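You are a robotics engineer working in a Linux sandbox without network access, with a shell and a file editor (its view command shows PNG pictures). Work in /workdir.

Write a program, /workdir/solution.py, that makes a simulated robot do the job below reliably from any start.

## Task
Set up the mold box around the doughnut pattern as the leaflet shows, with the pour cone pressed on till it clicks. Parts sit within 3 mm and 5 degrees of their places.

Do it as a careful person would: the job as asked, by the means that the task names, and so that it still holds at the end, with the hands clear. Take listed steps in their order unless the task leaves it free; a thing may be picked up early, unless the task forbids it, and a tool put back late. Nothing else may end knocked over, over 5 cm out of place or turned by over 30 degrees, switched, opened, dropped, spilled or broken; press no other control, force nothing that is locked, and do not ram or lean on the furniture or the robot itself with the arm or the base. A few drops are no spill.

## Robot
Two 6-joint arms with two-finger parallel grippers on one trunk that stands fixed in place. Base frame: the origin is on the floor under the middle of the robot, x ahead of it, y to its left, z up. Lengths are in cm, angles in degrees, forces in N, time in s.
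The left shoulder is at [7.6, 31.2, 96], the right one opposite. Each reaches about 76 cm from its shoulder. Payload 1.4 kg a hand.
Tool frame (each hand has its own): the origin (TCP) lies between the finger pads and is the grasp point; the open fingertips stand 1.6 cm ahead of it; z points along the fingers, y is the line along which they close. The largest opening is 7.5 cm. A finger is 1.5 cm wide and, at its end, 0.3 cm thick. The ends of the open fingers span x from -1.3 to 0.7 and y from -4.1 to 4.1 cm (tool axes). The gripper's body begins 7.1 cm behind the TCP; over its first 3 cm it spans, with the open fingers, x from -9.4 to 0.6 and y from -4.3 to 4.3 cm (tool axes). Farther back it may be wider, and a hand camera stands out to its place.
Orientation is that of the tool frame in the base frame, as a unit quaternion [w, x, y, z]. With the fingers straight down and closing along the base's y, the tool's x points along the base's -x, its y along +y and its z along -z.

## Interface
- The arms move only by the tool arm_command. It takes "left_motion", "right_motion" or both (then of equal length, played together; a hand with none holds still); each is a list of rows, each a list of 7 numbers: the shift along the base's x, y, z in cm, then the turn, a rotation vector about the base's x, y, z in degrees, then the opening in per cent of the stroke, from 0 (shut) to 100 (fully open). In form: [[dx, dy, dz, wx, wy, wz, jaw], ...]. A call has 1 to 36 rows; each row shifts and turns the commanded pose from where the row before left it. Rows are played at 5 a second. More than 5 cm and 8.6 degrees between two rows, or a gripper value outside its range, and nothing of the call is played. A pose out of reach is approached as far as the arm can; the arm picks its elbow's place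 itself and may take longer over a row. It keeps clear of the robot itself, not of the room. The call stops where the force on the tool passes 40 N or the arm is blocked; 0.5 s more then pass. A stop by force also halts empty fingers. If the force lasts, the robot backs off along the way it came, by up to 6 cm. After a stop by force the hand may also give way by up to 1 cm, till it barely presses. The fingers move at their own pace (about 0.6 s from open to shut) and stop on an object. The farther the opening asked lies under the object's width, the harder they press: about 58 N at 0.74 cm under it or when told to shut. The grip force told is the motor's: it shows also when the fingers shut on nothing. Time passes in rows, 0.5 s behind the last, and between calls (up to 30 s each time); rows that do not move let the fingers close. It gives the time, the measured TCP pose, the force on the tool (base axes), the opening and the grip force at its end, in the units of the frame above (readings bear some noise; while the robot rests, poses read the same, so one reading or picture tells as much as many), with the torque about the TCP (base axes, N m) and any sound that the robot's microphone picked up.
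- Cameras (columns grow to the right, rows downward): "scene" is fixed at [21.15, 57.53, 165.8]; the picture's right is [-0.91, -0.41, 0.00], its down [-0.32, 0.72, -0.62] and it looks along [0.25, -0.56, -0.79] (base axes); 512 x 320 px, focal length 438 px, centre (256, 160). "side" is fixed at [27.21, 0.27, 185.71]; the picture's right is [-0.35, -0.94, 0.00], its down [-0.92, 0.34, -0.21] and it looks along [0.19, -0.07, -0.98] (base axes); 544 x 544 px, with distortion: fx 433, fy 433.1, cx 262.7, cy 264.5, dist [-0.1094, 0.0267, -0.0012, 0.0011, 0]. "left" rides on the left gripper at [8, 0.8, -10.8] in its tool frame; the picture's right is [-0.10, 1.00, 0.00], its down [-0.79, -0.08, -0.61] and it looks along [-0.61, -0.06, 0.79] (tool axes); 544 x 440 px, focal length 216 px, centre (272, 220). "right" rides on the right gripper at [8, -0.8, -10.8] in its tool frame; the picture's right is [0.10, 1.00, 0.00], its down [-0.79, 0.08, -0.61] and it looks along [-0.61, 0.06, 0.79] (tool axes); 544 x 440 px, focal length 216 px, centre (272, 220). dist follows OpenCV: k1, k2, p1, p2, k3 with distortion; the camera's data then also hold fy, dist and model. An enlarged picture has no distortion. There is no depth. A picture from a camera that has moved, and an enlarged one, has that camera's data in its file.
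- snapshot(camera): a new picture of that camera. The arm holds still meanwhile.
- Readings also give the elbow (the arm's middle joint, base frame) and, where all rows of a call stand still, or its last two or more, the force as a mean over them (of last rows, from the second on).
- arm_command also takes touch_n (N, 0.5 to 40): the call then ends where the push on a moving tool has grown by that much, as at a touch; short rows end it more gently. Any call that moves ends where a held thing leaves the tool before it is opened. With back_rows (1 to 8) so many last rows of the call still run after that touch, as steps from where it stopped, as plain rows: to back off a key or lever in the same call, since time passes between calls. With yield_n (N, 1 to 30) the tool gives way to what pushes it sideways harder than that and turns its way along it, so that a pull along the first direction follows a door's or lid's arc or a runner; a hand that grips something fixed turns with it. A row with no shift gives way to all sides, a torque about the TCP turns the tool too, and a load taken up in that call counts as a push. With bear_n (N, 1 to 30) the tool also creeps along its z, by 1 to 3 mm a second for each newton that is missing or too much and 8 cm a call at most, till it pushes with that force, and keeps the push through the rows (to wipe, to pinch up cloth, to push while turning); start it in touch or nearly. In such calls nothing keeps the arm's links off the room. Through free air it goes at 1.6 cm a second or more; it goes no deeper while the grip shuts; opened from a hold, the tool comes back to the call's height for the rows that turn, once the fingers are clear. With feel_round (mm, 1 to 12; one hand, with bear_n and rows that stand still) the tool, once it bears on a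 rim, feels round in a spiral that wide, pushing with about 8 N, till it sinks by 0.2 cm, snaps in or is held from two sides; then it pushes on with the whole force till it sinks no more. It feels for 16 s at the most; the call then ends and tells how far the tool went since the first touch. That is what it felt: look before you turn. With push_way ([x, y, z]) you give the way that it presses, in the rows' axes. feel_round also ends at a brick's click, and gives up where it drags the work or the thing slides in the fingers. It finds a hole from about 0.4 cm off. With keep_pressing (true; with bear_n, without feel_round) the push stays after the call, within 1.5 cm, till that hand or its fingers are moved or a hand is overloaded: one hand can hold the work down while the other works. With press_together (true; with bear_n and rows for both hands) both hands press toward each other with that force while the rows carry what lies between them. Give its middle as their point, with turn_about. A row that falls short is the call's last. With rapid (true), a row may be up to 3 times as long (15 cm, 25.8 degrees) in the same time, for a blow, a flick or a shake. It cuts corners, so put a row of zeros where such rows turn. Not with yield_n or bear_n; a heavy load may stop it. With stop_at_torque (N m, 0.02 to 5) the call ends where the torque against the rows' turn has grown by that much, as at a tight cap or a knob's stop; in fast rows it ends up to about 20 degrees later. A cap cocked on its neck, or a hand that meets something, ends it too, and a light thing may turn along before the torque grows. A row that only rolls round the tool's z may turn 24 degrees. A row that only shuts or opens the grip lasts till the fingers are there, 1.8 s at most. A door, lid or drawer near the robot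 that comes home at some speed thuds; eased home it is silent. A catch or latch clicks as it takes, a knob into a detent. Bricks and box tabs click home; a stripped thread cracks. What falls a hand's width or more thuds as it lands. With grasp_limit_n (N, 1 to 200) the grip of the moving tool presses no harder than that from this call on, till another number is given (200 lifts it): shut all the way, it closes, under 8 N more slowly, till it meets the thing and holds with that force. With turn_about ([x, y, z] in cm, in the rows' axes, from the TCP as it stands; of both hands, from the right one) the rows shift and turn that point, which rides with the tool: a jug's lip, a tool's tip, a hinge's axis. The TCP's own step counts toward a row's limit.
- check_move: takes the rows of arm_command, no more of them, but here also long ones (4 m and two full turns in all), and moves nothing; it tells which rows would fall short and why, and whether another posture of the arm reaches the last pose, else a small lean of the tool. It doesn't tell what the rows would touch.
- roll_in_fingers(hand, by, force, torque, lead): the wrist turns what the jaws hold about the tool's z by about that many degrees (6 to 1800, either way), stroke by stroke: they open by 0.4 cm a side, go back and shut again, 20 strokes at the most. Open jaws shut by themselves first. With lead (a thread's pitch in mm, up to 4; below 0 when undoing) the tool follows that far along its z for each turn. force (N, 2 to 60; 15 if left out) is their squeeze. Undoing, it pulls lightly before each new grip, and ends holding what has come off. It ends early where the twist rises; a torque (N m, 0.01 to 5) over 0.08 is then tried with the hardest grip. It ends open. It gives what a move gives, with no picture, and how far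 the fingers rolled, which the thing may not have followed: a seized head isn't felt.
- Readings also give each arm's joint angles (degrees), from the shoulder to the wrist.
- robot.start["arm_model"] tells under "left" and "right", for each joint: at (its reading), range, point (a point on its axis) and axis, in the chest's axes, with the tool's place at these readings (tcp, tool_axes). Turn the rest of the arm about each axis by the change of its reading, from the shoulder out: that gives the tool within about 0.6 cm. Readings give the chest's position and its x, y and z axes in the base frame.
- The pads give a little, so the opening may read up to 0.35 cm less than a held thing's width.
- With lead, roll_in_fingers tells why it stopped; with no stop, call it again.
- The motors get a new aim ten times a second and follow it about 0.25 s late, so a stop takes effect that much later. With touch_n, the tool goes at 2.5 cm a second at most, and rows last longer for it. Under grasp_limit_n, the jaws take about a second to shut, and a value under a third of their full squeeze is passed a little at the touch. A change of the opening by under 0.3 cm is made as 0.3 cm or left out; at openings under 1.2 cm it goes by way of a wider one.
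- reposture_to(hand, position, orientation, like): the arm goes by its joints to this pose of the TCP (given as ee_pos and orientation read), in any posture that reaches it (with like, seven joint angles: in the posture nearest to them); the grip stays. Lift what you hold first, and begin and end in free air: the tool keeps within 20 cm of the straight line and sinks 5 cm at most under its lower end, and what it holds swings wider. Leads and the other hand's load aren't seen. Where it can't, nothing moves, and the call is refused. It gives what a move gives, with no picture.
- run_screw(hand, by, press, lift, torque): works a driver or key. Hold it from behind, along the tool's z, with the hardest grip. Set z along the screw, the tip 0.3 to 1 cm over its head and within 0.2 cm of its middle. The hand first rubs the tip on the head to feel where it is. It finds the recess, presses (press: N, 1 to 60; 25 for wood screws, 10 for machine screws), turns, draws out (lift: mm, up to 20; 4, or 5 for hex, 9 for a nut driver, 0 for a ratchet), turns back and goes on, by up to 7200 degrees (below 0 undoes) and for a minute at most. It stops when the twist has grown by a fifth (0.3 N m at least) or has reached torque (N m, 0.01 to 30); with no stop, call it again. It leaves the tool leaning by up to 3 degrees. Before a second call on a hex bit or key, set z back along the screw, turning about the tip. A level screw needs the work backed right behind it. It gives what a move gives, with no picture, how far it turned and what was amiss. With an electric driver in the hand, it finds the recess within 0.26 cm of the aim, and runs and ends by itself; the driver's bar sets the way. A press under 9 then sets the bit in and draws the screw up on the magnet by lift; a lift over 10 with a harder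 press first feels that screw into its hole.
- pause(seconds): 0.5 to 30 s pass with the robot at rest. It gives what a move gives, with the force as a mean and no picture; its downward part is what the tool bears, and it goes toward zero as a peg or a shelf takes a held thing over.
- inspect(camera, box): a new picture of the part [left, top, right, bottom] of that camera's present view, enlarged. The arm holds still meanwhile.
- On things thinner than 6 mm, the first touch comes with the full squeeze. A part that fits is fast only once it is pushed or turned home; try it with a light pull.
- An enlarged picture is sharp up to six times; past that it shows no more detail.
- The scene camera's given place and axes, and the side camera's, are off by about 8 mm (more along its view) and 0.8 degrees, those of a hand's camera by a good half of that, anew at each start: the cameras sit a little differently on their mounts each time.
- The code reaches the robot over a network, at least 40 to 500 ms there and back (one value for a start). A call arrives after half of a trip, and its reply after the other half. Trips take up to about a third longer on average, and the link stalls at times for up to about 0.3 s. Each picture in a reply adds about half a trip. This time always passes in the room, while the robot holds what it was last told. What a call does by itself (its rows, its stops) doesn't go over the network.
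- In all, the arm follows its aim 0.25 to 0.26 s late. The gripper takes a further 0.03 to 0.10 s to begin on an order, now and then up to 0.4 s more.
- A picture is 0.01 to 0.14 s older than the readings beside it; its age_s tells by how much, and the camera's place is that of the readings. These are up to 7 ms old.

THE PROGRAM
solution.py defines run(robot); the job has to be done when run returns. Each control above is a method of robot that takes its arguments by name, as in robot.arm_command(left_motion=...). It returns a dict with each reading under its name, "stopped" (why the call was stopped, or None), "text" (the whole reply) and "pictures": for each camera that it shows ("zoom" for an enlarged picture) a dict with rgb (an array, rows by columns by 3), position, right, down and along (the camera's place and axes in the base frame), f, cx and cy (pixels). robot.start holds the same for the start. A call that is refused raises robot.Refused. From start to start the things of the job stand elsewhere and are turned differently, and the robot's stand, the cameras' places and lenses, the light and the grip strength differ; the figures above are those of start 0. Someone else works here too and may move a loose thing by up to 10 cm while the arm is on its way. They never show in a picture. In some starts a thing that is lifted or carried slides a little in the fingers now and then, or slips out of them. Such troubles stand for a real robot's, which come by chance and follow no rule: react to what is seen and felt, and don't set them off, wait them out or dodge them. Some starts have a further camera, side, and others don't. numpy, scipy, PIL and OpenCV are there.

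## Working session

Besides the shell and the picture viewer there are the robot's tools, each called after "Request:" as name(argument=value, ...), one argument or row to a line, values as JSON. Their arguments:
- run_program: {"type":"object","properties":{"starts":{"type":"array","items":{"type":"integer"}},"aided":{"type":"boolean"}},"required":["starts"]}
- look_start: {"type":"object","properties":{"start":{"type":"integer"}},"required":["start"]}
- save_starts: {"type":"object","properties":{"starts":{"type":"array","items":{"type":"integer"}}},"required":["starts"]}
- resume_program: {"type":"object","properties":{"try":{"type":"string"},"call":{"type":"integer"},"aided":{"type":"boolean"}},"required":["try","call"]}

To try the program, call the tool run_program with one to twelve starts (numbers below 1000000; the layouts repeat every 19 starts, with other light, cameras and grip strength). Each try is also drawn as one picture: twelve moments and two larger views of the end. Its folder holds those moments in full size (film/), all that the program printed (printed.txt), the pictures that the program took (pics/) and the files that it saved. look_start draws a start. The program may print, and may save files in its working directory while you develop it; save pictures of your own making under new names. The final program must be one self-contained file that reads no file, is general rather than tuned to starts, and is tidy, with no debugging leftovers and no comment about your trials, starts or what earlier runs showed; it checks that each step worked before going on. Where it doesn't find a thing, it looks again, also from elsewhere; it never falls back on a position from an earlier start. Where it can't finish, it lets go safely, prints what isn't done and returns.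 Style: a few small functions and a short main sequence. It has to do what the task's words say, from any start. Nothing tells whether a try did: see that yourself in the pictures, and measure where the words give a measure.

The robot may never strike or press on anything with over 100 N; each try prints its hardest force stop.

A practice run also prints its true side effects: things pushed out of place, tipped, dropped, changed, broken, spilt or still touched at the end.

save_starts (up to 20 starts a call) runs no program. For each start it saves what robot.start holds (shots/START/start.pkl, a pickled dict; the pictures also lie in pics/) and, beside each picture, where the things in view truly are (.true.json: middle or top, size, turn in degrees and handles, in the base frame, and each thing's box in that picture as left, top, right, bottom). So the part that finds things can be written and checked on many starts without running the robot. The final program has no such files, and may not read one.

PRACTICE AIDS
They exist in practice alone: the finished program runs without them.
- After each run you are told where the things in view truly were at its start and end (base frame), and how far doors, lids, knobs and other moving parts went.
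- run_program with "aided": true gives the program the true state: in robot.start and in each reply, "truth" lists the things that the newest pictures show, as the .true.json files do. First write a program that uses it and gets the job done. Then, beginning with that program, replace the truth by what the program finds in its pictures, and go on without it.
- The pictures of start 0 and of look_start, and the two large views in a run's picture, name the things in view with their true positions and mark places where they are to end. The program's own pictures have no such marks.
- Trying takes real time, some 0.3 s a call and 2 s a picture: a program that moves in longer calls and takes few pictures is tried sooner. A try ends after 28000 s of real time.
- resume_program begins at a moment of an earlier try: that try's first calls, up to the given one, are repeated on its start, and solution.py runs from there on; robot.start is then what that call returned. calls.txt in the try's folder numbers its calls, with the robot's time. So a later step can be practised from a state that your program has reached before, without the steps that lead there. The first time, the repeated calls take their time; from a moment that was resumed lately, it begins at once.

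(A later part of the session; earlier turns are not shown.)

```bash
cd /workdir/dev; cat src/30*.py src/40*.py
```

```text
# ---------------------------------------------------------------- pictures and outline fitting

def ramp(value, low, high):
    return np.clip((value - low) / (high - low), 0, 1)


def likeness(kind, rgb):
    """How well colours, given relative to the table's grey, match a kind of thing (0 to 1)."""
    r, g, b = rgb[..., 0], rgb[..., 1], rgb[..., 2]

    def excess(one, other):
        return (one - other) / (one + other + 0.1)

    if kind in ("panel", "panels"):
        return ramp(excess(b, r), 0.08, 0.22)
    if kind == "post":
        return ramp(rgb.max(-1), 0.7, 0.35) * ramp(excess(b, r), 0.3, 0.15)
    if kind == "fingertips":
        return ramp(rgb.max(-1), 0.9, 0.5)
    if kind == "cone":
        return ramp(excess(r, b), 0.12, 0.3) * ramp(excess(g, b), 0.03, 0.12)
    if kind == "icing":
        return ramp(excess(r, g), 0.06, 0.14) * ramp(excess(b, g), 0.0, 0.05)
    return ramp(excess(r, np.minimum(g, b)), 0.07, 0.18)


def sample(image, pixels):
    flat = pixels.reshape(len(pixels), -1, 2).astype(np.float32)
    values = cv2.remap(image, flat[..., 0], flat[..., 1], cv2.INTER_LINEAR,
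                       borderMode=cv2.BORDER_REPLICATE)
    return values.reshape(pixels.shape[:-1] + image.shape[2:])


def camera_of(data):
    camera = pose(data["position"])
    axes = np.c_[data["right"], data["down"], data["along"]]
    camera[:3, :3] = Rotation.from_matrix(axes).as_matrix()
    return camera


class Picture:
    """A picture with its colours relative to the table's grey and the camera's believed pose."""

    def __init__(self, data, camera, grey, hand):
        self.rgb = data["rgb"].astype(np.float32) / np.float32(grey)
        self.size = np.array(self.rgb.shape[1::-1])
        self.focal = data["f"]
        self.centre = np.array([data["cx"], data["cy"]]) - 0.5
        self.data, self.camera, self.hand = data, camera, hand

    @property
    def eye(self):
        return self.camera[:3, 3]

    def project(self, points):
        seen = apply(inv(self.camera), points)
        return seen[..., :2] / np.maximum(seen[..., 2:], 0.01) * self.focal + self.centre

    def contains(self, pixels):
        return ((pixels > 3) & (pixels < self.size - 4)).all(-1)


def solid_outline(picture, corners):
    """Points along a convex solid's silhouette, with their outward normals in the picture."""
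    depth = apply(inv(picture.camera), corners)[:, 2] - 1
    ahead = depth > 0
    if ahead.sum() < 2:
        return np.zeros((0, 3)), np.zeros((0, 2))
    share = (depth[ahead, None] / (depth[ahead, None] - depth[~ahead]))[..., None]
    cuts = corners[ahead, None] * (1 - share) + corners[~ahead] * share
    corners = np.vstack([corners[ahead], cuts.reshape(-1, 3)])
    ring = corners[cv2.convexHull(np.float32(picture.project(corners)), returnPoints=False)[:, 0]]
    edges = np.roll(ring, -1, 0) - ring
    lengths = norm(edges, axis=1) + 1e-9
    ends = np.cumsum(lengths)
    step = 3 * norm(ring.mean(0) - picture.eye) / picture.focal
    along = np.arange(step / 2, ends[-1], step)
    k = np.searchsorted(ends, along)
    points = ring[k] + edges[k] * (1 - (ends[k] - along) / lengths[k])[:, None]
    ways = picture.project(ring[k] + edges[k]) - picture.project(ring[k])
    return points, ways[:, ::-1] * [1, -1] / (norm(ways, axis=1)[:, None] + 1e-9)


def faces_toward(solid, eye):
    """The corners of those faces of a solid that the eye sees at more than a grazing angle."""
    faces = [(plane[:3], solid.corners[np.abs(solid.corners @ plane[:3] + plane[3]) < 0.01])
             for plane in solid.planes]
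    return [face for normal, face in faces
            if (eye - face.mean(0)) @ normal > 0.16 * norm(eye - face.mean(0))]


def outline(picture, thing, others):
    """The stretches of a thing's silhouette that the picture can show.

    A panel mirrors the room when it is seen edge on, so it is outlined face by face.
    """
    solids = [solid.corners for solid in thing.shape]
    if thing.kind == "panel":
        solids = faces_toward(thing.shape[0], apply(inv(thing.pose), picture.eye)) or solids
    pieces = [solid_outline(picture, apply(thing.pose, corners)) for corners in solids]
    points, normals = (np.vstack(part) for part in zip(*pieces))
    keep = picture.contains(picture.project(points))
    points, normals = points[keep], normals[keep]
    keep = np.ones(len(points), bool)
    if thing.kind not in ("plate", "panel"):
        pixel = (points - picture.eye) @ picture.camera[:3, 2:3] / picture.focal
        outside = points + 1.5 * pixel * normals @ picture.camera[:3, :2].T
        keep = ~thing.blocks(picture.eye, outside, reach=9)
    for other in others:
        keep &= ~other.blocks(picture.eye, points, margin=0.12)
    return points[keep], normals[keep]


def edge_evidence(picture, kinds, pixels, normals, span):
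    """Offsets across the outline, and how much each looks like the thing's edge at each point."""
    step = max(0.5, span / 12)
    offsets = np.arange(-round(span / step) - 4, round(span / step) + 5) * step
    image = cv2.GaussianBlur(picture.rgb, (0, 0), max(0.6, 0.7 * step))
    line = pixels[:, None] + offsets[:, None] * normals[:, None]
    sideways = (normals[:, ::-1] * [-1, 1])[:, None]
    colours = np.mean([sample(image, line + k * sideways) for k in (-1.2, 0, 1.2)], 0)
    contrast = norm(colours[:, 5:-3] - colours[:, 3:-5], axis=2)
    for kind in set(kinds) - {"plate"}:
        match = likeness(kind, colours[kinds == kind])
        inside, outside = match[:, :-8], match[:, 8:] * (0.4 if kind == "panel" else 1)
        contrast[kinds == kind] *= 0.5 * np.clip(inside - outside, 0, 1)
    return offsets[4:-4], contrast


def importance(slopes, spread):
    """Weights, 1 on average, that favour the few points which alone pin some movement down."""
    lever = (slopes @ inv(slopes.T @ slopes + np.diag(spread ** -2.0)) * slopes).sum(1)
    return 0.5 + 0.5 * lever / lever.mean()


def best_shift(offsets, contrast, slopes, here, spread):
    """Random search for the pose change that lays most of the outline on edges."""
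    merit = contrast / (contrast + max(0.04, np.median(contrast.max(1))))
    merit *= importance(slopes, spread)[:, None]
    span, rows = offsets[-1], np.arange(len(merit))
    stiffness = np.diag(spread ** -2.0) + slopes.T @ slopes / len(merit) * (2.5 / span) ** 2
    root = np.linalg.cholesky(inv(stiffness))
    random = np.random.default_rng(0)
    best = np.zeros((1, 7))
    for width in (1, 0.4, 0.25, 0.15, 0.1):
        trials = best[np.arange(900) % len(best)] + width * random.normal(size=(900, 7)) @ root.T
        trials = np.vstack([best, trials])
        cells = np.rint((trials @ slopes.T + span) / (offsets[1] - offsets[0])).astype(int)
        inside = (cells >= 0) & (cells < len(offsets))
        score = (merit[rows, np.clip(cells, 0, len(offsets) - 1)] * inside).mean(1)
        score -= 0.004 * (((here + trials) / spread) ** 2).sum(1)
        best = trials[np.argsort(-score)[:12]]
    return best[0]


def nearest_shift(offsets, contrast, slopes, here, spread):
    """Robust least squares on the nearest edges; also gives which points found one."""
    span, rows = offsets[-1], np.arange(len(contrast))
    k = np.argmax((contrast * np.exp(-0.5 * (offsets / span) ** 2))[:, 1:-1], 1) + 1
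    before, peak, after = (contrast[rows, k + i] for i in (-1, 0, 1))
    bend = np.minimum(before - 2 * peak + after, -1e-9)
    goal = offsets[k] + 0.5 * (offsets[1] - offsets[0]) * np.clip((before - after) / bend, -1, 1)
    strength, step = ramp(peak, 0.012, 0.04) * importance(slopes, spread), np.zeros(7)
    for scale in (0.6, 0.4, 0.25, 0.25):
        weight = strength / (1 + ((goal - slopes @ step) / (scale * span)) ** 2) ** 2
        weight *= min(0.5, 25 / len(weight))
        step = np.linalg.solve(slopes.T @ (slopes * weight[:, None]) + np.diag(spread ** -2.0),
                               slopes.T @ (weight * goal) - here / spread ** 2)
    return step, strength * (np.abs(goal - slopes @ step) < 1.5)


def fit(picture, thing, spread, others=(), span=12, pivot=None, riders=()):
    """Moves a copy of the thing till its outline, and those of its riders, lie on the picture's edges.

    spread holds the likely shifts and turns about the pivot's axes (the thing's own if left out).
    The outline may also swell or shrink a little, as blur and glare make it do.
    The copy's support is the share of the visible outline that was found, its count the points.
    """
    pivot = thing.pose if pivot is None else pivot
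    spread, here, found = np.r_[spread, 1.5], np.zeros(7), np.zeros(1)

    def motion(x):
        return pivot @ pose(x[:3], x[3:6]) @ inv(pivot)

    for span in [span / 2 ** k for k in range(5) if span / 2 ** k > 4] + [4, 3, 2.5]:
        group = [each.moved(motion(here)) for each in (thing, *riders)]
        lines = [outline(picture, each, [*others, *(rest for rest in group if rest is not each)])
                 for each in group]
        points, normals = (np.vstack(part) for part in zip(*lines))
        if len(points) < 12:
            found = np.zeros(1)
            break
        pixels, own = picture.project(points), apply(inv(motion(here)), points)
        slopes = np.array([((picture.project(apply(motion(here + nudge), own)) - pixels)
                            * normals).sum(1) / 0.001 for nudge in 0.001 * np.eye(7)]).T
        slopes[:, 6] = 1
        kinds = np.repeat([each.kind for each in group], [len(line[0]) for line in lines])
        evidence = edge_evidence(picture, kinds, pixels + here[6] * normals, normals, span)
        if span > 4:
            step = best_shift(*evidence, slopes, here, spread)
        else:
            step, found = nearest_shift(*evidence, slopes, here, spread)
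        here = here + step
    result = thing.moved(motion(here))
    result.support, result.count, result.swell = found.mean(), found.sum(), here[6]
    return result


def best_fit(picture, thing, spread, others, pivot=None):
    """A fit that is tried with an ever wider search till nearly all of the outline is found."""
    fits = []
    for span, share in ((16, 0.4), (40, 1), (80, 1.6)):
        fits.append(fit(picture, thing, np.multiply(spread, share), others, span, pivot))
        if fits[-1].support > 0.95:
            break
    return max(fits, key=lambda found: found.support - 0.03 * fits.index(found))


# ---------------------------------------------------------------- arms

LINKS = [(0 * Z, Z), (2 * X, Y), (26.4 * Z, Y), (25.2 * Z, Y), (7.39 * Z, X), (0 * Z, Z)]
TCP = np.array([4.43, 0, 16.62])
STRETCH = 51.4                                   # shoulder to wrist with the elbow almost straight
JOINT_RANGE = np.array([[-140, -85, 0, -72, -84, -115], [140, 115, 158, 100, 84, 115]])
JOINT_STIFFNESS = np.repeat([560, 28], 3)        # N cm per degree
STROKE = 7.5
TRUNK_FRONT = 9.3                                # how far ahead of the shoulders the hands must stay
HEADROOM = 9.5                                   # over the table, for crossing it


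def chain(base, angles):
    """The frames of the six joints and of the tool."""
    frames = [pose(base)]
    for (offset, axis), angle in zip(LINKS, angles):
        frames.append(frames[-1] @ pose(offset, axis * angle))
    return frames[1:] + [frames[-1] @ pose(TCP)]


def joints(base, tool):
    """Joint angles for a tool pose, and the stretch that it asks for.

    A pose that is too far away is drawn in toward the shoulder, keeping height and orientation.
    """
    wrist = apply(tool, -TCP) - base
    swing = np.degrees(np.arctan2(wrist[1], wrist[0]))
    axes = (pose(turn=-Z * swing) @ tool)[:3, :3]
    pitch, side, roll = Rotation.from_matrix(axes).as_euler("YXZ")
    out = np.hypot(*wrist[:2]) - 2 - 7.39 * np.sin(pitch)
    up = wrist[2] - 7.39 * np.cos(pitch)
    stretch = np.hypot(out, up)
    length = np.clip(stretch, 5, STRETCH)
    rise = np.arccos(np.clip(up / length, -1, 1))
    shoulder = rise - np.arccos((26.4 ** 2 + length ** 2 - 25.2 ** 2) / (2 * 26.4 * length))
    elbow = np.arccos((length ** 2 - 26.4 ** 2 - 25.2 ** 2) / (2 * 26.4 * 25.2))
    bend = pitch % (2 * np.pi) - shoulder - elbow
    return np.r_[swing, np.degrees([shoulder, elbow, bend, side, roll])], stretch


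class Arm:
    """One arm with its camera. Poses are true ones, unless they are called readings or aims."""

    def __init__(self, robot, side):
        self.robot, self.side = robot, side
        self.base = np.r_[robot.start["arm_model"][side]["point"][0][:2], 0] \
            + robot.start["chest position"]
        self.errors = np.zeros(15)           # joint offsets, camera mount, shift of the base
        self.sightings = []                  # pairs of reading and true camera pose
        self.tcp_seen = None                 # the TCP in camera axes, as the fingertips show it
        self.trim = np.eye(4)                # what the last look at the plate left unexplained
        self.sag = np.zeros(6)
        self.grey = None
        self.jaw = STROKE
        self.held = None                     # the part in the fingers, with its pose in the tool's frame
        self.note(robot.start)
        self.aim = self.reading
        self.mount = inv(self.reading) @ camera_of(robot.start["pictures"][side])

    def note(self, reply):
        w, x, y, z = reply[self.side + "_orientation"]
        self.reading = pose(reply[self.side + "_ee_pos"],
                            Rotation.from_quat([x, y, z, w]).as_rotvec(degrees=True))
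        self.gap = reply[self.side + "_finger_gap"]
        self.force = np.array(reply[self.side + "_ft_force"])
        self.reply = reply

    def modelled(self, reading, errors):
        return chain(self.base + errors[12:], joints(self.base, reading)[0] + errors[:6])[-1]

    def lens(self, errors):
        return self.mount @ pose(errors[6:9], errors[9:12])

    @property
    def tool(self):
        return self.trim @ self.modelled(self.reading, self.errors)

    @property
    def load(self):
        return [Thing(self.held.kind, self.tool @ self.held.pose)] if self.held else []

    def carrying(self, frame):
        """The tool pose that gives the held part this pose."""
        return frame @ inv(self.held.pose)

    def angles(self, tool):
        """The joint readings at which the tool truly has this pose, and the stretch."""
        angles, stretch = joints(self.base + self.errors[12:], inv(self.trim) @ tool)
        return angles - self.errors[:6], stretch

    def slack(self, tool):
        """How much farther the arm could stretch at this pose; negative if it is out of reach."""
        angles, stretch = self.angles(tool)
        spare = np.minimum(angles - JOINT_RANGE[0], JOINT_RANGE[1] - angles)[[0, 1, 3, 4, 5]]
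        rear = apply(tool, REAR_POINTS)[:, 0].min() - self.base[0] - self.errors[12]
        return min(STRETCH - stretch, stretch - 14, spare.min() / 3, 2 * (rear - TRUNK_FRONT))

    def aim_for(self, tool, push=None, offset=0):
        """The command that brings the tool to a pose, where its load pushes with the given force."""
        angles = self.angles(tool)[0] + self.sag + offset
        if push is not None:
            *frames, end = chain(self.base, angles)
            tip = apply(end, self.held.place if self.held else 0 * Z)
            torques = [np.cross(tip - frame[:3, 3], push) @ frame[:3, :3] @ axis
                       for frame, (_, axis) in zip(frames, LINKS)]
            angles = angles + torques / JOINT_STIFFNESS
        return chain(self.base, angles)[-1]

    def send(self, aims, pace=3.0, rest=1, **options):
        """Plays straight stretches through the aims, at pace cm a row."""
        rows = []
        for aim in aims:
            step = change(self.aim, aim)
            count = int(max(norm(step[:3]) / pace, norm(step[3:]) / min(7.5, 2 + 2 * pace))) + 1
            rows += [[*(step / count)]] * count
            self.aim = aim
        rows = [[*map(float, row), 100 * self.jaw / STROKE] for row in rows + [[0] * 6] * rest]
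        for first in range(0, len(rows), 36):
            self.note(self.robot.arm_command(**{self.side + "_motion": rows[first:first + 36]},
                                             **options))
            halted = self.reply["stopped"] or "out of reach" in self.reply["text"]
            if halted:
                self.aim = self.reading
            if self.held and self.gap < 0.4 * width(self.held):
                kind, self.held = self.held.kind, None
                raise Trouble("the %s slipped out of the fingers" % kind)
            if halted:
                return False
        return True

    def move(self, *tools, pace=3.0):
        """Goes through the poses in straight lines, as far as they are within reach."""
        aims, here = [], self.tool
        for tool in tools:
            step = change(here, tool)
            count = int(max(norm(step[:3]) / pace, norm(step[3:]) / 7)) + 1
            aims += [self.aim_for(changed(here, step * (k + 1) / count)) for k in range(count)]
            here = tool
        return self.send(aims, pace * 1.3)

    def travel(self, tool):
        """Goes up, across by the joints and down, so that hand and load pass over everything."""
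        points = np.vstack([hand_points(self.jaw)] + ([self.held.corners()] if self.held else []))

        def lifted(frame):
            return raised(frame, max(0, TABLE + HEADROOM - apply(frame, points)[:, 2].min()))

        self.sag = np.zeros(6)
        first, last = (self.angles(lifted(end))[0] for end in (self.tool, tool))
        count = int(np.abs(last - first).max() / 12) + 2
        way = [lifted(self.trim @ chain(self.base + self.errors[12:], angles + self.errors[:6])[-1])
               for angles in np.linspace(first, last, count)]
        if not self.move(*way, tool):
            raise Trouble("the %s arm was stopped on its way" % self.side)

    def shiver(self, tools, size, fade=False, pushes=None):
        """Goes through the poses, one a row, shaking every joint so that friction can't hold it."""
        aims, pushes = [], [None] * len(tools) if pushes is None else pushes
        for k, (tool, push) in enumerate(zip(tools, pushes)):
            swing = size * (-1) ** k * (1 - (k + 1) / len(tools) if fade else 1)
            aims.append(self.aim_for(tool, push, swing * np.array([0.6, 0.6, 0.8, 1, 1, 1.5])))
        return self.send(aims + [self.aim_for(tools[-1], pushes[-1])], pace=4)

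    def guide(self, *stages, size=0.3):
        """Leads the held part through stages of (rows, its pose, the force it pushes with)."""
        tools, pushes = [], []
        for (_, start, before), (rows, end, after) in zip(stages, stages[1:]):
            tools += [self.carrying(frame) for frame in between(start, end, rows)]
            pushes += list(np.linspace(before, after, rows + 1)[1:])
        return self.shiver(tools, size, pushes=pushes)

    def settle(self, tool, within=0.08):
        """Comes to rest at a pose in free air, learning how far the joints sag below their aims."""
        for _ in range(3):
            self.shiver([tool] * 12, 0.7, fade=True)
            self.sag += 0.8 * np.clip(self.angles(tool)[0] - self.angles(self.tool)[0], -0.6, 0.6)
            if norm(change(self.tool, tool)[:3]) < within:
                break

    def grip(self, opening, force=200):
        self.jaw = opening
        self.send([], rest=2, grasp_limit_n=force)

    def look(self):
        data = self.robot.snapshot(camera=self.side)["pictures"][self.side]
        self.reading = camera_of(data) @ inv(self.mount)
        return self.picture(data, self.reading)

    def picture(self, data, reading):
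        tool = self.trim @ self.modelled(reading, self.errors)
        grey = self.grey if self.grey is not None else np.median(data["rgb"][:190], axis=(0, 1))
        return Picture(data, tool @ self.lens(self.errors), grey, gripper(tool, self.gap))

    def zoom(self, picture, points, margin=12):
        """An enlarged picture of the part of this look's picture that holds the points."""
        pixels = np.clip(picture.project(points), 0, picture.size)
        low, high = pixels.min(0) - margin, pixels.max(0) + margin
        half = picture.size / 2 * np.clip(((high - low) / picture.size).max(), 0.2, 0.9)
        middle = np.clip((low + high) / 2, half, picture.size - half)
        area = [int(v) for v in np.r_[middle - half, middle + half]]
        data = self.robot.inspect(camera=self.side, box=area)["pictures"]["zoom"]
        return Picture(data, picture.camera, self.grey, picture.hand)

    def fingers(self):
        return gripper(self.tool, self.gap)

    def see_fingertips(self, picture):
        tips, roots = ([Solid(solid.corners + Y * side * self.gap / 2) for side in (1, -1)
                        for solid in finger(side)[part]] for part in (slice(2), slice(2, 4)))
        tips, roots = Thing("fingertips", self.tool, tips), Thing("palm", self.tool, roots)
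        tips = fit(self.zoom(picture, tips.corners(), 20), tips, [0.4] * 6, [roots], span=24)
        if tips.support > 0.35:
            self.tcp_seen = apply(inv(picture.camera), tips.place)

    def calibrate(self):
        """Fits joint offsets, camera mount and base shift to the plate's and the fingertips' looks."""
        likely = np.r_[5, [2.5] * 5, [0.35] * 3, [0.4] * 3, 2.5, 2.5, 1.2]

        def misfit(errors):
            gaps = [change(self.modelled(reading, errors), camera @ inv(self.lens(errors)))
                    / np.repeat([0.12, 0.25], 3) for reading, camera in self.sightings]
            if self.tcp_seen is not None:
                gaps.append((inv(self.lens(errors))[:3, 3] - self.tcp_seen) / 0.05)
            return np.concatenate(gaps + [errors / likely])

        self.errors = least_squares(misfit, self.errors, method="lm", ftol=1e-4).x
        self.trim = np.eye(4)
```

```bash
cd /workdir/dev; cat src/50*.py src/60*.py
```

```text
# ---------------------------------------------------------------- finding things

CELL = 0.25
GRID = np.stack(np.meshgrid(np.arange(22, 92, CELL), np.arange(-55, 55, CELL), indexing="ij"), -1)


def covered(picture, things):
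    """A mask of the picture's margin and of the pixels that these things or the hand take up."""
    mask = np.pad(np.zeros(picture.size[::-1] - 2, np.float32), 1, constant_values=1)
    for thing in [*things, *picture.hand]:
        for solid in thing.shape:
            corners = np.clip(picture.project(apply(thing.pose, solid.corners)), -9e3, 9e3)
            cv2.fillConvexPoly(mask, cv2.convexHull(corners.astype(np.int32)), 1)
    return cv2.dilate(mask, np.ones((7, 7)))


def plan_view(picture, image, height):
    """An image of the picture laid onto the level at this height over the table."""
    return sample(image, picture.project(np.dstack([GRID, np.full(GRID.shape[:2], TABLE + height)])))


def peaks(score, count, apart):
    """The highest cells of a plan view, as (score, x, y), at least so many cm apart."""
    score, found = score.copy(), []
    for _ in range(count):
        cell = np.unravel_index(np.argmax(score), score.shape)
        found.append((score[cell], *GRID[cell]))
        score[norm(GRID - GRID[cell], axis=2) < apart] = -np.inf
    return found


def plate_guesses(picture):
    """Plate poses whose rim and sockets line up with the directions of the picture's edges."""
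    view = cv2.GaussianBlur(plan_view(picture, picture.rgb, PLATE_TOP), (0, 0), 0.7)
    seen = plan_view(picture, covered(picture, []), PLATE_TOP) < 0.1
    slope = cv2.Sobel(view, -1, 0, 1) + 1j * cv2.Sobel(view, -1, 1, 0)
    field = (slope ** 2).sum(2) / ((np.abs(slope) ** 2).sum(2) + 0.06) * seen
    field = [cv2.GaussianBlur(np.float32(part), (0, 0), 1.5) for part in (field.real, field.imag)]
    sides = [(solid.corners[:, :2].mean(0), np.ptp(solid.corners[:, 0]) / 2)
             for solid in SHAPES["plate"]]
    rim = np.array([(complex(*middle) + normal * half * (1 + 1j * t), normal)
                    for middle, half in sides for normal in (1, 1j, -1, -1j)
                    for t in np.linspace(-0.9, 0.9, 30 if half > 2 else 5)])
    guesses = []
    for yaw, scale in itertools.product(range(-45, 45, 5), (0.92, 1, 1.08)):
        places, normals = (rim * np.exp(1j * np.radians(yaw))).T
        cells = np.rint(np.c_[places.real, places.imag] * scale / CELL).astype(int) + 54
        kernel = np.zeros((109, 109), complex)
        np.add.at(kernel, tuple(cells.T), normals ** 2)
        score = cv2.filter2D(field[0], -1, kernel.real) + cv2.filter2D(field[1], -1, kernel.imag)
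        value, x, y = peaks(score, 1, 0)[0]
        guesses.append((value, x, y, yaw, scale))
    poses = []
    for _, x, y, yaw, scale in sorted(guesses, reverse=True)[:5]:
        place = picture.eye + (np.array([x, y, TABLE + PLATE_TOP]) - picture.eye) / scale
        poses.append(pose(place, Z * yaw))
    return poses


def find_plate(picture):
    fits = [fit(picture, Thing("plate", guess), [1, 1, 1.5, 4, 4, 4], picture.hand)
            for guess in plate_guesses(picture)]
    best = max(fits, key=lambda plate: plate.count * plate.support)
    return best if best.support > 0.85 and best.count > 70 else None


def table_grey(picture, plate):
    angles = np.radians(np.arange(0, 360, 3))
    ring = [(r * np.cos(a), r * np.sin(a), -PLATE_TOP) for r in (12.5, 15) for a in angles]
    pixels = picture.project(apply(plate.pose, ring))
    return np.median(sample(picture.data["rgb"], pixels[picture.contains(pixels)]), 0)


def agreement(pictures, measure, heights, known=()):
    """Plan view of how well all pictures, at all these heights, bear out a measure of colour."""
    total = 0
    for picture in pictures:
        seen = 1 - covered(picture, known)
        image = np.float32(np.dstack([measure(picture.rgb) * seen, seen]))
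        total = total + sum(plan_view(picture, image, height) for height in heights)
    return total[..., 0] / (total[..., 1] + 0.3 * len(heights))


def blobs(pictures, colour, heights, size, known, count):
    """The places in plan where patches of a colour, of about this radius, stand out most."""
    score = agreement(pictures, lambda rgb: likeness(colour, rgb), heights, known)
    score = (cv2.GaussianBlur(score, (0, 0), size / CELL)
             - cv2.GaussianBlur(score, (0, 0), (2 * size + 1.5) / CELL))
    return [(x, y) for value, x, y in peaks(score, count, 2.5 * size + 1) if value > 0.04]


def showing(pictures, thing, others):
    """The pictures that show most of a thing, the best first."""
    points = apply(thing.pose, surface(thing.shape, thing.radius / 6))

    def share(picture):
        seen = picture.contains(picture.project(points))
        for other in others + picture.hand:
            seen &= ~other.blocks(picture.eye, points)
        return seen.mean()

    rated = [(share(picture), norm(picture.eye - thing.place), picture) for picture in pictures]
    return [picture for seen, _, picture in sorted(rated, key=lambda r: r[1] / (r[0] + 0.01) ** 4)
            if seen > 0.4]


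def slid(thing, seen):
    """The thing, shifted along the table and turned about the vertical to where it was seen."""
    step = change(pose(thing.middle), seen.pose @ inv(thing.pose) @ pose(thing.middle))
    return thing.moved(changed(pose(thing.middle), step * [1, 1, 0, 0, 0, 1]) @ pose(-thing.middle))


def confirm(guess, pictures, known, doubt=0.7, yaws=(0,)):
    """How well several pictures bear a guess out (0 to 1), and the thing as they show it."""
    fits = []
    for picture in showing(pictures, guess, known)[:4]:
        span = np.clip(2.5 * doubt * picture.focal / norm(guess.place - picture.eye), 5, 48)
        tries = [fit(picture, Thing(guess.kind, guess.pose @ pose(turn=Z * yaw), guess.shape),
                     [doubt, doubt, 0.2, 0.5, 0.5, 8], known + picture.hand, span, pose(guess.middle))
                 for yaw in yaws]
        fits.append(max(tries, key=lambda found: found.support))
    if len(fits) < 2:
        return 0, guess
    middle = np.median([found.middle for found in fits], 0)
    merits = [found.support * ramp(norm(found.middle - middle), 1.5, 0.5) for found in fits]
    return np.mean(merits), slid(guess, fits[np.argmax(merits)])


def hunt(kind, x, y, pictures, known):
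    """A part near a place that may lie any way: the pose that covers its colour in all pictures."""
    pictures = showing(pictures, Thing(kind, pose([x, y, TABLE])), [])[:10]
    images = [cv2.GaussianBlur(np.float32(np.where(covered(picture, known), 0.4,
                                                   likeness(kind, picture.rgb))), (0, 0), 1.2)
              for picture in pictures]
    points = surface(SHAPES[kind], HEIGHT[kind] / 5) - Z * HEIGHT[kind] / 2
    random, count = np.random.default_rng(0), 1200
    places, turns = np.array([[x, y, TABLE + 2]]), np.eye(3)[None]
    for width in 1.6 * 0.72 ** np.arange(12):
        pick = np.arange(count) % len(places)
        steps = width * random.normal(size=(count, 6)) * random.uniform(size=(count, 1))
        places = places[pick] + 1.5 * steps[:, :3]
        turns = Rotation.from_rotvec(steps[:, 3:]).as_matrix() @ turns[pick]
        clouds = points @ turns.transpose(0, 2, 1)
        places[:, 2] = np.maximum(places[:, 2], TABLE - clouds[..., 2].min(1))
        score = sum((sample(image, picture.project(places[:, None] + clouds)).mean(1)
                     for picture, image in zip(pictures, images)), np.zeros(count))
        best = np.argsort(-score)[:30]
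        places, turns = places[best], turns[best]
    turn = Rotation.from_matrix(turns[0]).as_rotvec(degrees=True)
    return Thing(kind, pose(places[0], turn) @ pose(-Z * HEIGHT[kind] / 2))


def rested(part, level):
    """The part with its stablest face flat on a level over the table, if it nearly lies so."""
    faces = Solid(part.corners() - part.middle).planes
    faces = faces[faces[:, 2] < -0.95]
    if len(faces):
        *normal, depth = faces[np.argmax(faces[:, 3])]
        height = TABLE + level - depth
        if abs(part.middle[2] - height) < 0.55:
            turn = Rotation.align_vectors([-Z], [normal])[0].as_rotvec(degrees=True)
            return part.moved(pose([*part.middle[:2], height], turn) @ pose(-part.middle))
    return part


def detect_clutter(pictures, known):
    """Low coloured things other than the known ones, as columns."""
    score = agreement(pictures, lambda rgb: ramp(np.ptp(rgb, axis=-1) / rgb.max(-1).clip(0.5),
                                                 0.15, 0.3), (1, 2.8))
    places = GRID[::5, ::5][score[::5, ::5] > 0.85]
    for thing in known:
        places = places[thing.distance(np.c_[places, np.full(len(places), TABLE + 1)]) > 1.2]
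    return [Thing("clutter", pose([x, y, TABLE])) for x, y in places
            if any(norm(thing.place[:2] - (x, y)) < 16 for thing in known)]


# ---------------------------------------------------------------- ways into the seats

Plan = namedtuple("Plan", "cost arm grip start goal stages last")
STRAIGHT = [(0, [], np.eye(4))]                  # the way to a place in the open
RACK_SLOTS = [pose([0, RACK_PITCH * k, RACK_FLOOR]) for k in (-1.5, -0.5, 0.5, 1.5)]


def seats(kind):
    """Where parts of a kind belong, in the plate's frame."""
    if kind == "post":
        return [pose([SOCKET_OFFSET * i, SOCKET_OFFSET * j, -SOCKET_DEPTH]) for i, j in CORNERS]
    if kind == "panel":
        return [pose(turn=Z * angle) @ pose(Y * SOCKET_OFFSET) for angle in (0, 90, 180, 270)]
    return [pose(Z * (PIN_SHOULDER if kind == "cone" else 0))]


def corner_first(i, j):
    """Stages that dip one corner of a post into its socket, slide it home and right the post."""
    def leaning(lean, inset, depth):
        corner = np.array([i, j, 0])
        return pose(corner * (1.03 - inset) + Z * (SOCKET_DEPTH - depth),
                    np.cross(Z, corner) * lean) @ pose(-corner)

    down = 5 if i > 0 else 1.5
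    return [(0, leaning(11, 0.35, -0.7), (0, 0, 0)),
            (6, leaning(11, 0.35, 0.4), (0, 0, -1.5)),
            (6, leaning(11, 0.3, 0.45), (0, 2.5 * j, -2)),
            (6, leaning(11, 0, 0.5), (2 * i, 2 * j, -down)),
            (12, leaning(0, 0, 0.6), (2 * i, 2 * j, -0.9 * down))]


def edge_first(side, rest):
    """Stages that rub one lower edge of a panel into the slots, then right it to a lean of rest."""
    def leaning(lean, inset, depth):
        return pose([0, side * (0.31 - inset), HEIGHT["panel"] - depth],
                    -X * side * lean) @ pose(-Y * side * PANEL_THICKNESS / 2)

    return [(0, leaning(17, 0.4, -0.6), (0, 0, 0)),
            (5, leaning(17, 0.4, 0.1), (0, 0, -0.3)),
            (5, leaning(17, 0.4, 0.2), (0, 0, -2.2)),
            (12, leaning(17, 0, 0.2), (0, 1.2 * side, -2.8)),
            (8, leaning(17, 0.4, 0.2), (0, -0.6 * side, -3)),
            (12, leaning(17, 0, 0.3), (0, 1.4 * side, -3.2)),
            (14, leaning(rest, 0.06, 0.55), (0, 0.4 * side, -3.5))]


def entries(kind):
    """Ways into a seat: (cost, stages of rows, pose in the seat's frame and push, pose to let go at).

    A panel whose slots are almost out of reach is let go while it still leans toward the hand.
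    """
    if kind == "post":
        return [(0 if i > 0 else 4, corner_first(i, j), np.eye(4)) for i, j in CORNERS]
    if kind == "panel":
        return [(0, edge_first(side, 0), np.eye(4)) for side in (1, -1)] + [
            (1 + rest / 3, edge_first(side, rest), edge_first(side, rest)[-1][1] @ pose(-Z * 5 / rest))
            for side in (1, -1) for rest in (4, 8, 12)]
    return [(0, [(0, pose(Z * (3.2 if kind == "doughnut" else 1.4)), (0, 0, 0)),
                 (12, pose(Z * 0.4), (0, 0, 0))], pose(Z * 0.15 * (kind == "doughnut")))]


# ---------------------------------------------------------------- planning grasps

def clearance(points, obstacles):
    points = points[points[:, 2] < max(points[:, 2].min() + 0.1, TABLE + 10)]
    gaps = [points[:, 2].min() - TABLE, 2]
    for thing in obstacles:
        near = points[norm(points[:, :2] - thing.middle[:2], axis=1) < thing.radius + 2]
        if len(near):
            gaps.append(thing.distance(near).min())
    return min(gaps)


def grip_at(point, tilt, bite):
    """A tool pose whose fingers hold a point that lies bite cm ahead of the TCP."""
    return tool_pose(point, 0, tilt) @ pose(-Z * bite)


def grips(kind, rough=False):
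    """Ways to hold a part: (cost, tool pose in the part's frame).

    Those with an added cost are for a part that lies on its side. Rough ones only serve to shift it.
    """
    height, bite, best = {"doughnut": (1.0, 1.15, 20), "cone": (2.9, 0.6, 20),
                          "post": (5.2, 0.0, 50), "panel": (4.4, 0.0, 25)}[kind]
    ways = [(abs(tilt - best) / 30 + abs(along) / 4, grip_at([along, 0, height], tilt, bite))
            for tilt in range(10, 75, 5)
            for along in ((-3.6, -2.4, -1.2, 0, 1.2) if kind == "panel" else (0,))]
    if kind == "post":
        ways += [(1, grip_at(Z * height, tilt, 1.0)) for tilt in range(55, 75, 5) for height in (5.2, 5.8)]
    if kind == "post" and rough:
        ways += [(1, grip_at(Z * 3.5, tilt, 1.0)) for tilt in range(80, 145, 10)]
    if kind == "cone" and rough:
        ways += [(1, grip_at(Z * height, tilt, 0.7)) for tilt in range(50, 320, 10)
                 for height in (0.7, 2.9)]
        ways += [(2, pose(Z * 1.8, X * 90) @ grip_at(0 * Z, 0, 0.7))]
    if kind == "panel":
        ways += [(2 + abs(tilt) / 20, pose([along, 0, HEIGHT[kind] / 2], X * roll)
                  @ grip_at(0 * Z, tilt, 1.2 + 0.01 * abs(tilt)))
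                 for tilt in range(-30, 40, 10) for along in (-2, 0, 2) for roll in (90, -90)]
    return ways


def turned(kind, frame, flips):
    """The poses of a part that can't be told apart from this one."""
    step = {"post": 90, "panel": 180}.get(kind, 15)
    frames = [frame]
    if flips and kind in ("post", "panel"):
        frames.append(frame @ pose(Z * HEIGHT[kind], Y * 180))
    return [each @ pose(turn=Z * angle) for each in frames for angle in range(0, 360, step)]


def strain(arm, tools, opening, obstacles):
    """How awkward it is for the arm to take all these poses; infinite if it can't."""
    if tools[0][2, 2] > 0.3 or arm.slack(tools[0]) < 0.2:
        return np.inf
    slack = min(arm.slack(tool) for tool in tools + [backed(tools[-1], 2)])
    if slack < 0.2:
        return np.inf
    room = min(clearance(apply(tool, hand_points(opening)), obstacles) for tool in tools)
    twist = np.abs(arm.angles(tools[0])[0][4:]).sum() / 200
    return twist + 2.5 * ramp(slack, 3, 0) ** 2 + 3 * ramp(room, 1.3, 0) ** 2 if room > 0.1 else np.inf


def stances(holds, kind, frame, ways, obstacles, skews=(0,)):
    """For each hold (arm, cost, grip), the best (cost, part's pose, stages, last pose) at a place.

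    With skews, the fingers may come at an angle and turn the part straight as they shut.
    """
    table, middle = [], Thing(kind, frame).middle
    frames = [(abs(skew) / 12, each) for skew in skews
              for each in turned(kind, pose(middle, Z * skew) @ pose(-middle) @ frame, ways is STRAIGHT)]
    for arm, cost, grip in holds:
        opening = width(Thing(kind, inv(grip))) + (1.8 if ways is STRAIGHT else 1)
        rated = []
        for (skew, seat), (extra, stages, last) in itertools.product(frames, ways):
            tools = [seat @ each @ grip for each in [last] + [stage[1] for stage in stages[1::-1]]]
            effort = strain(arm, tools, opening + skew, obstacles)
            rated.append((cost / 2 + skew + extra + effort, seat, stages, last))
        table.append(min(rated, key=lambda stance: stance[0]))
    return table


def best_transfer(holds, takings, settings):
    """The cheapest plan from the tables of stances at its two ends."""
    return min((Plan(taking[0] + setting[0], arm, grip, taking[1], *setting[1:])
                for (arm, _, grip), taking, setting in zip(holds, takings, settings)),
               key=lambda plan: plan.cost)
```

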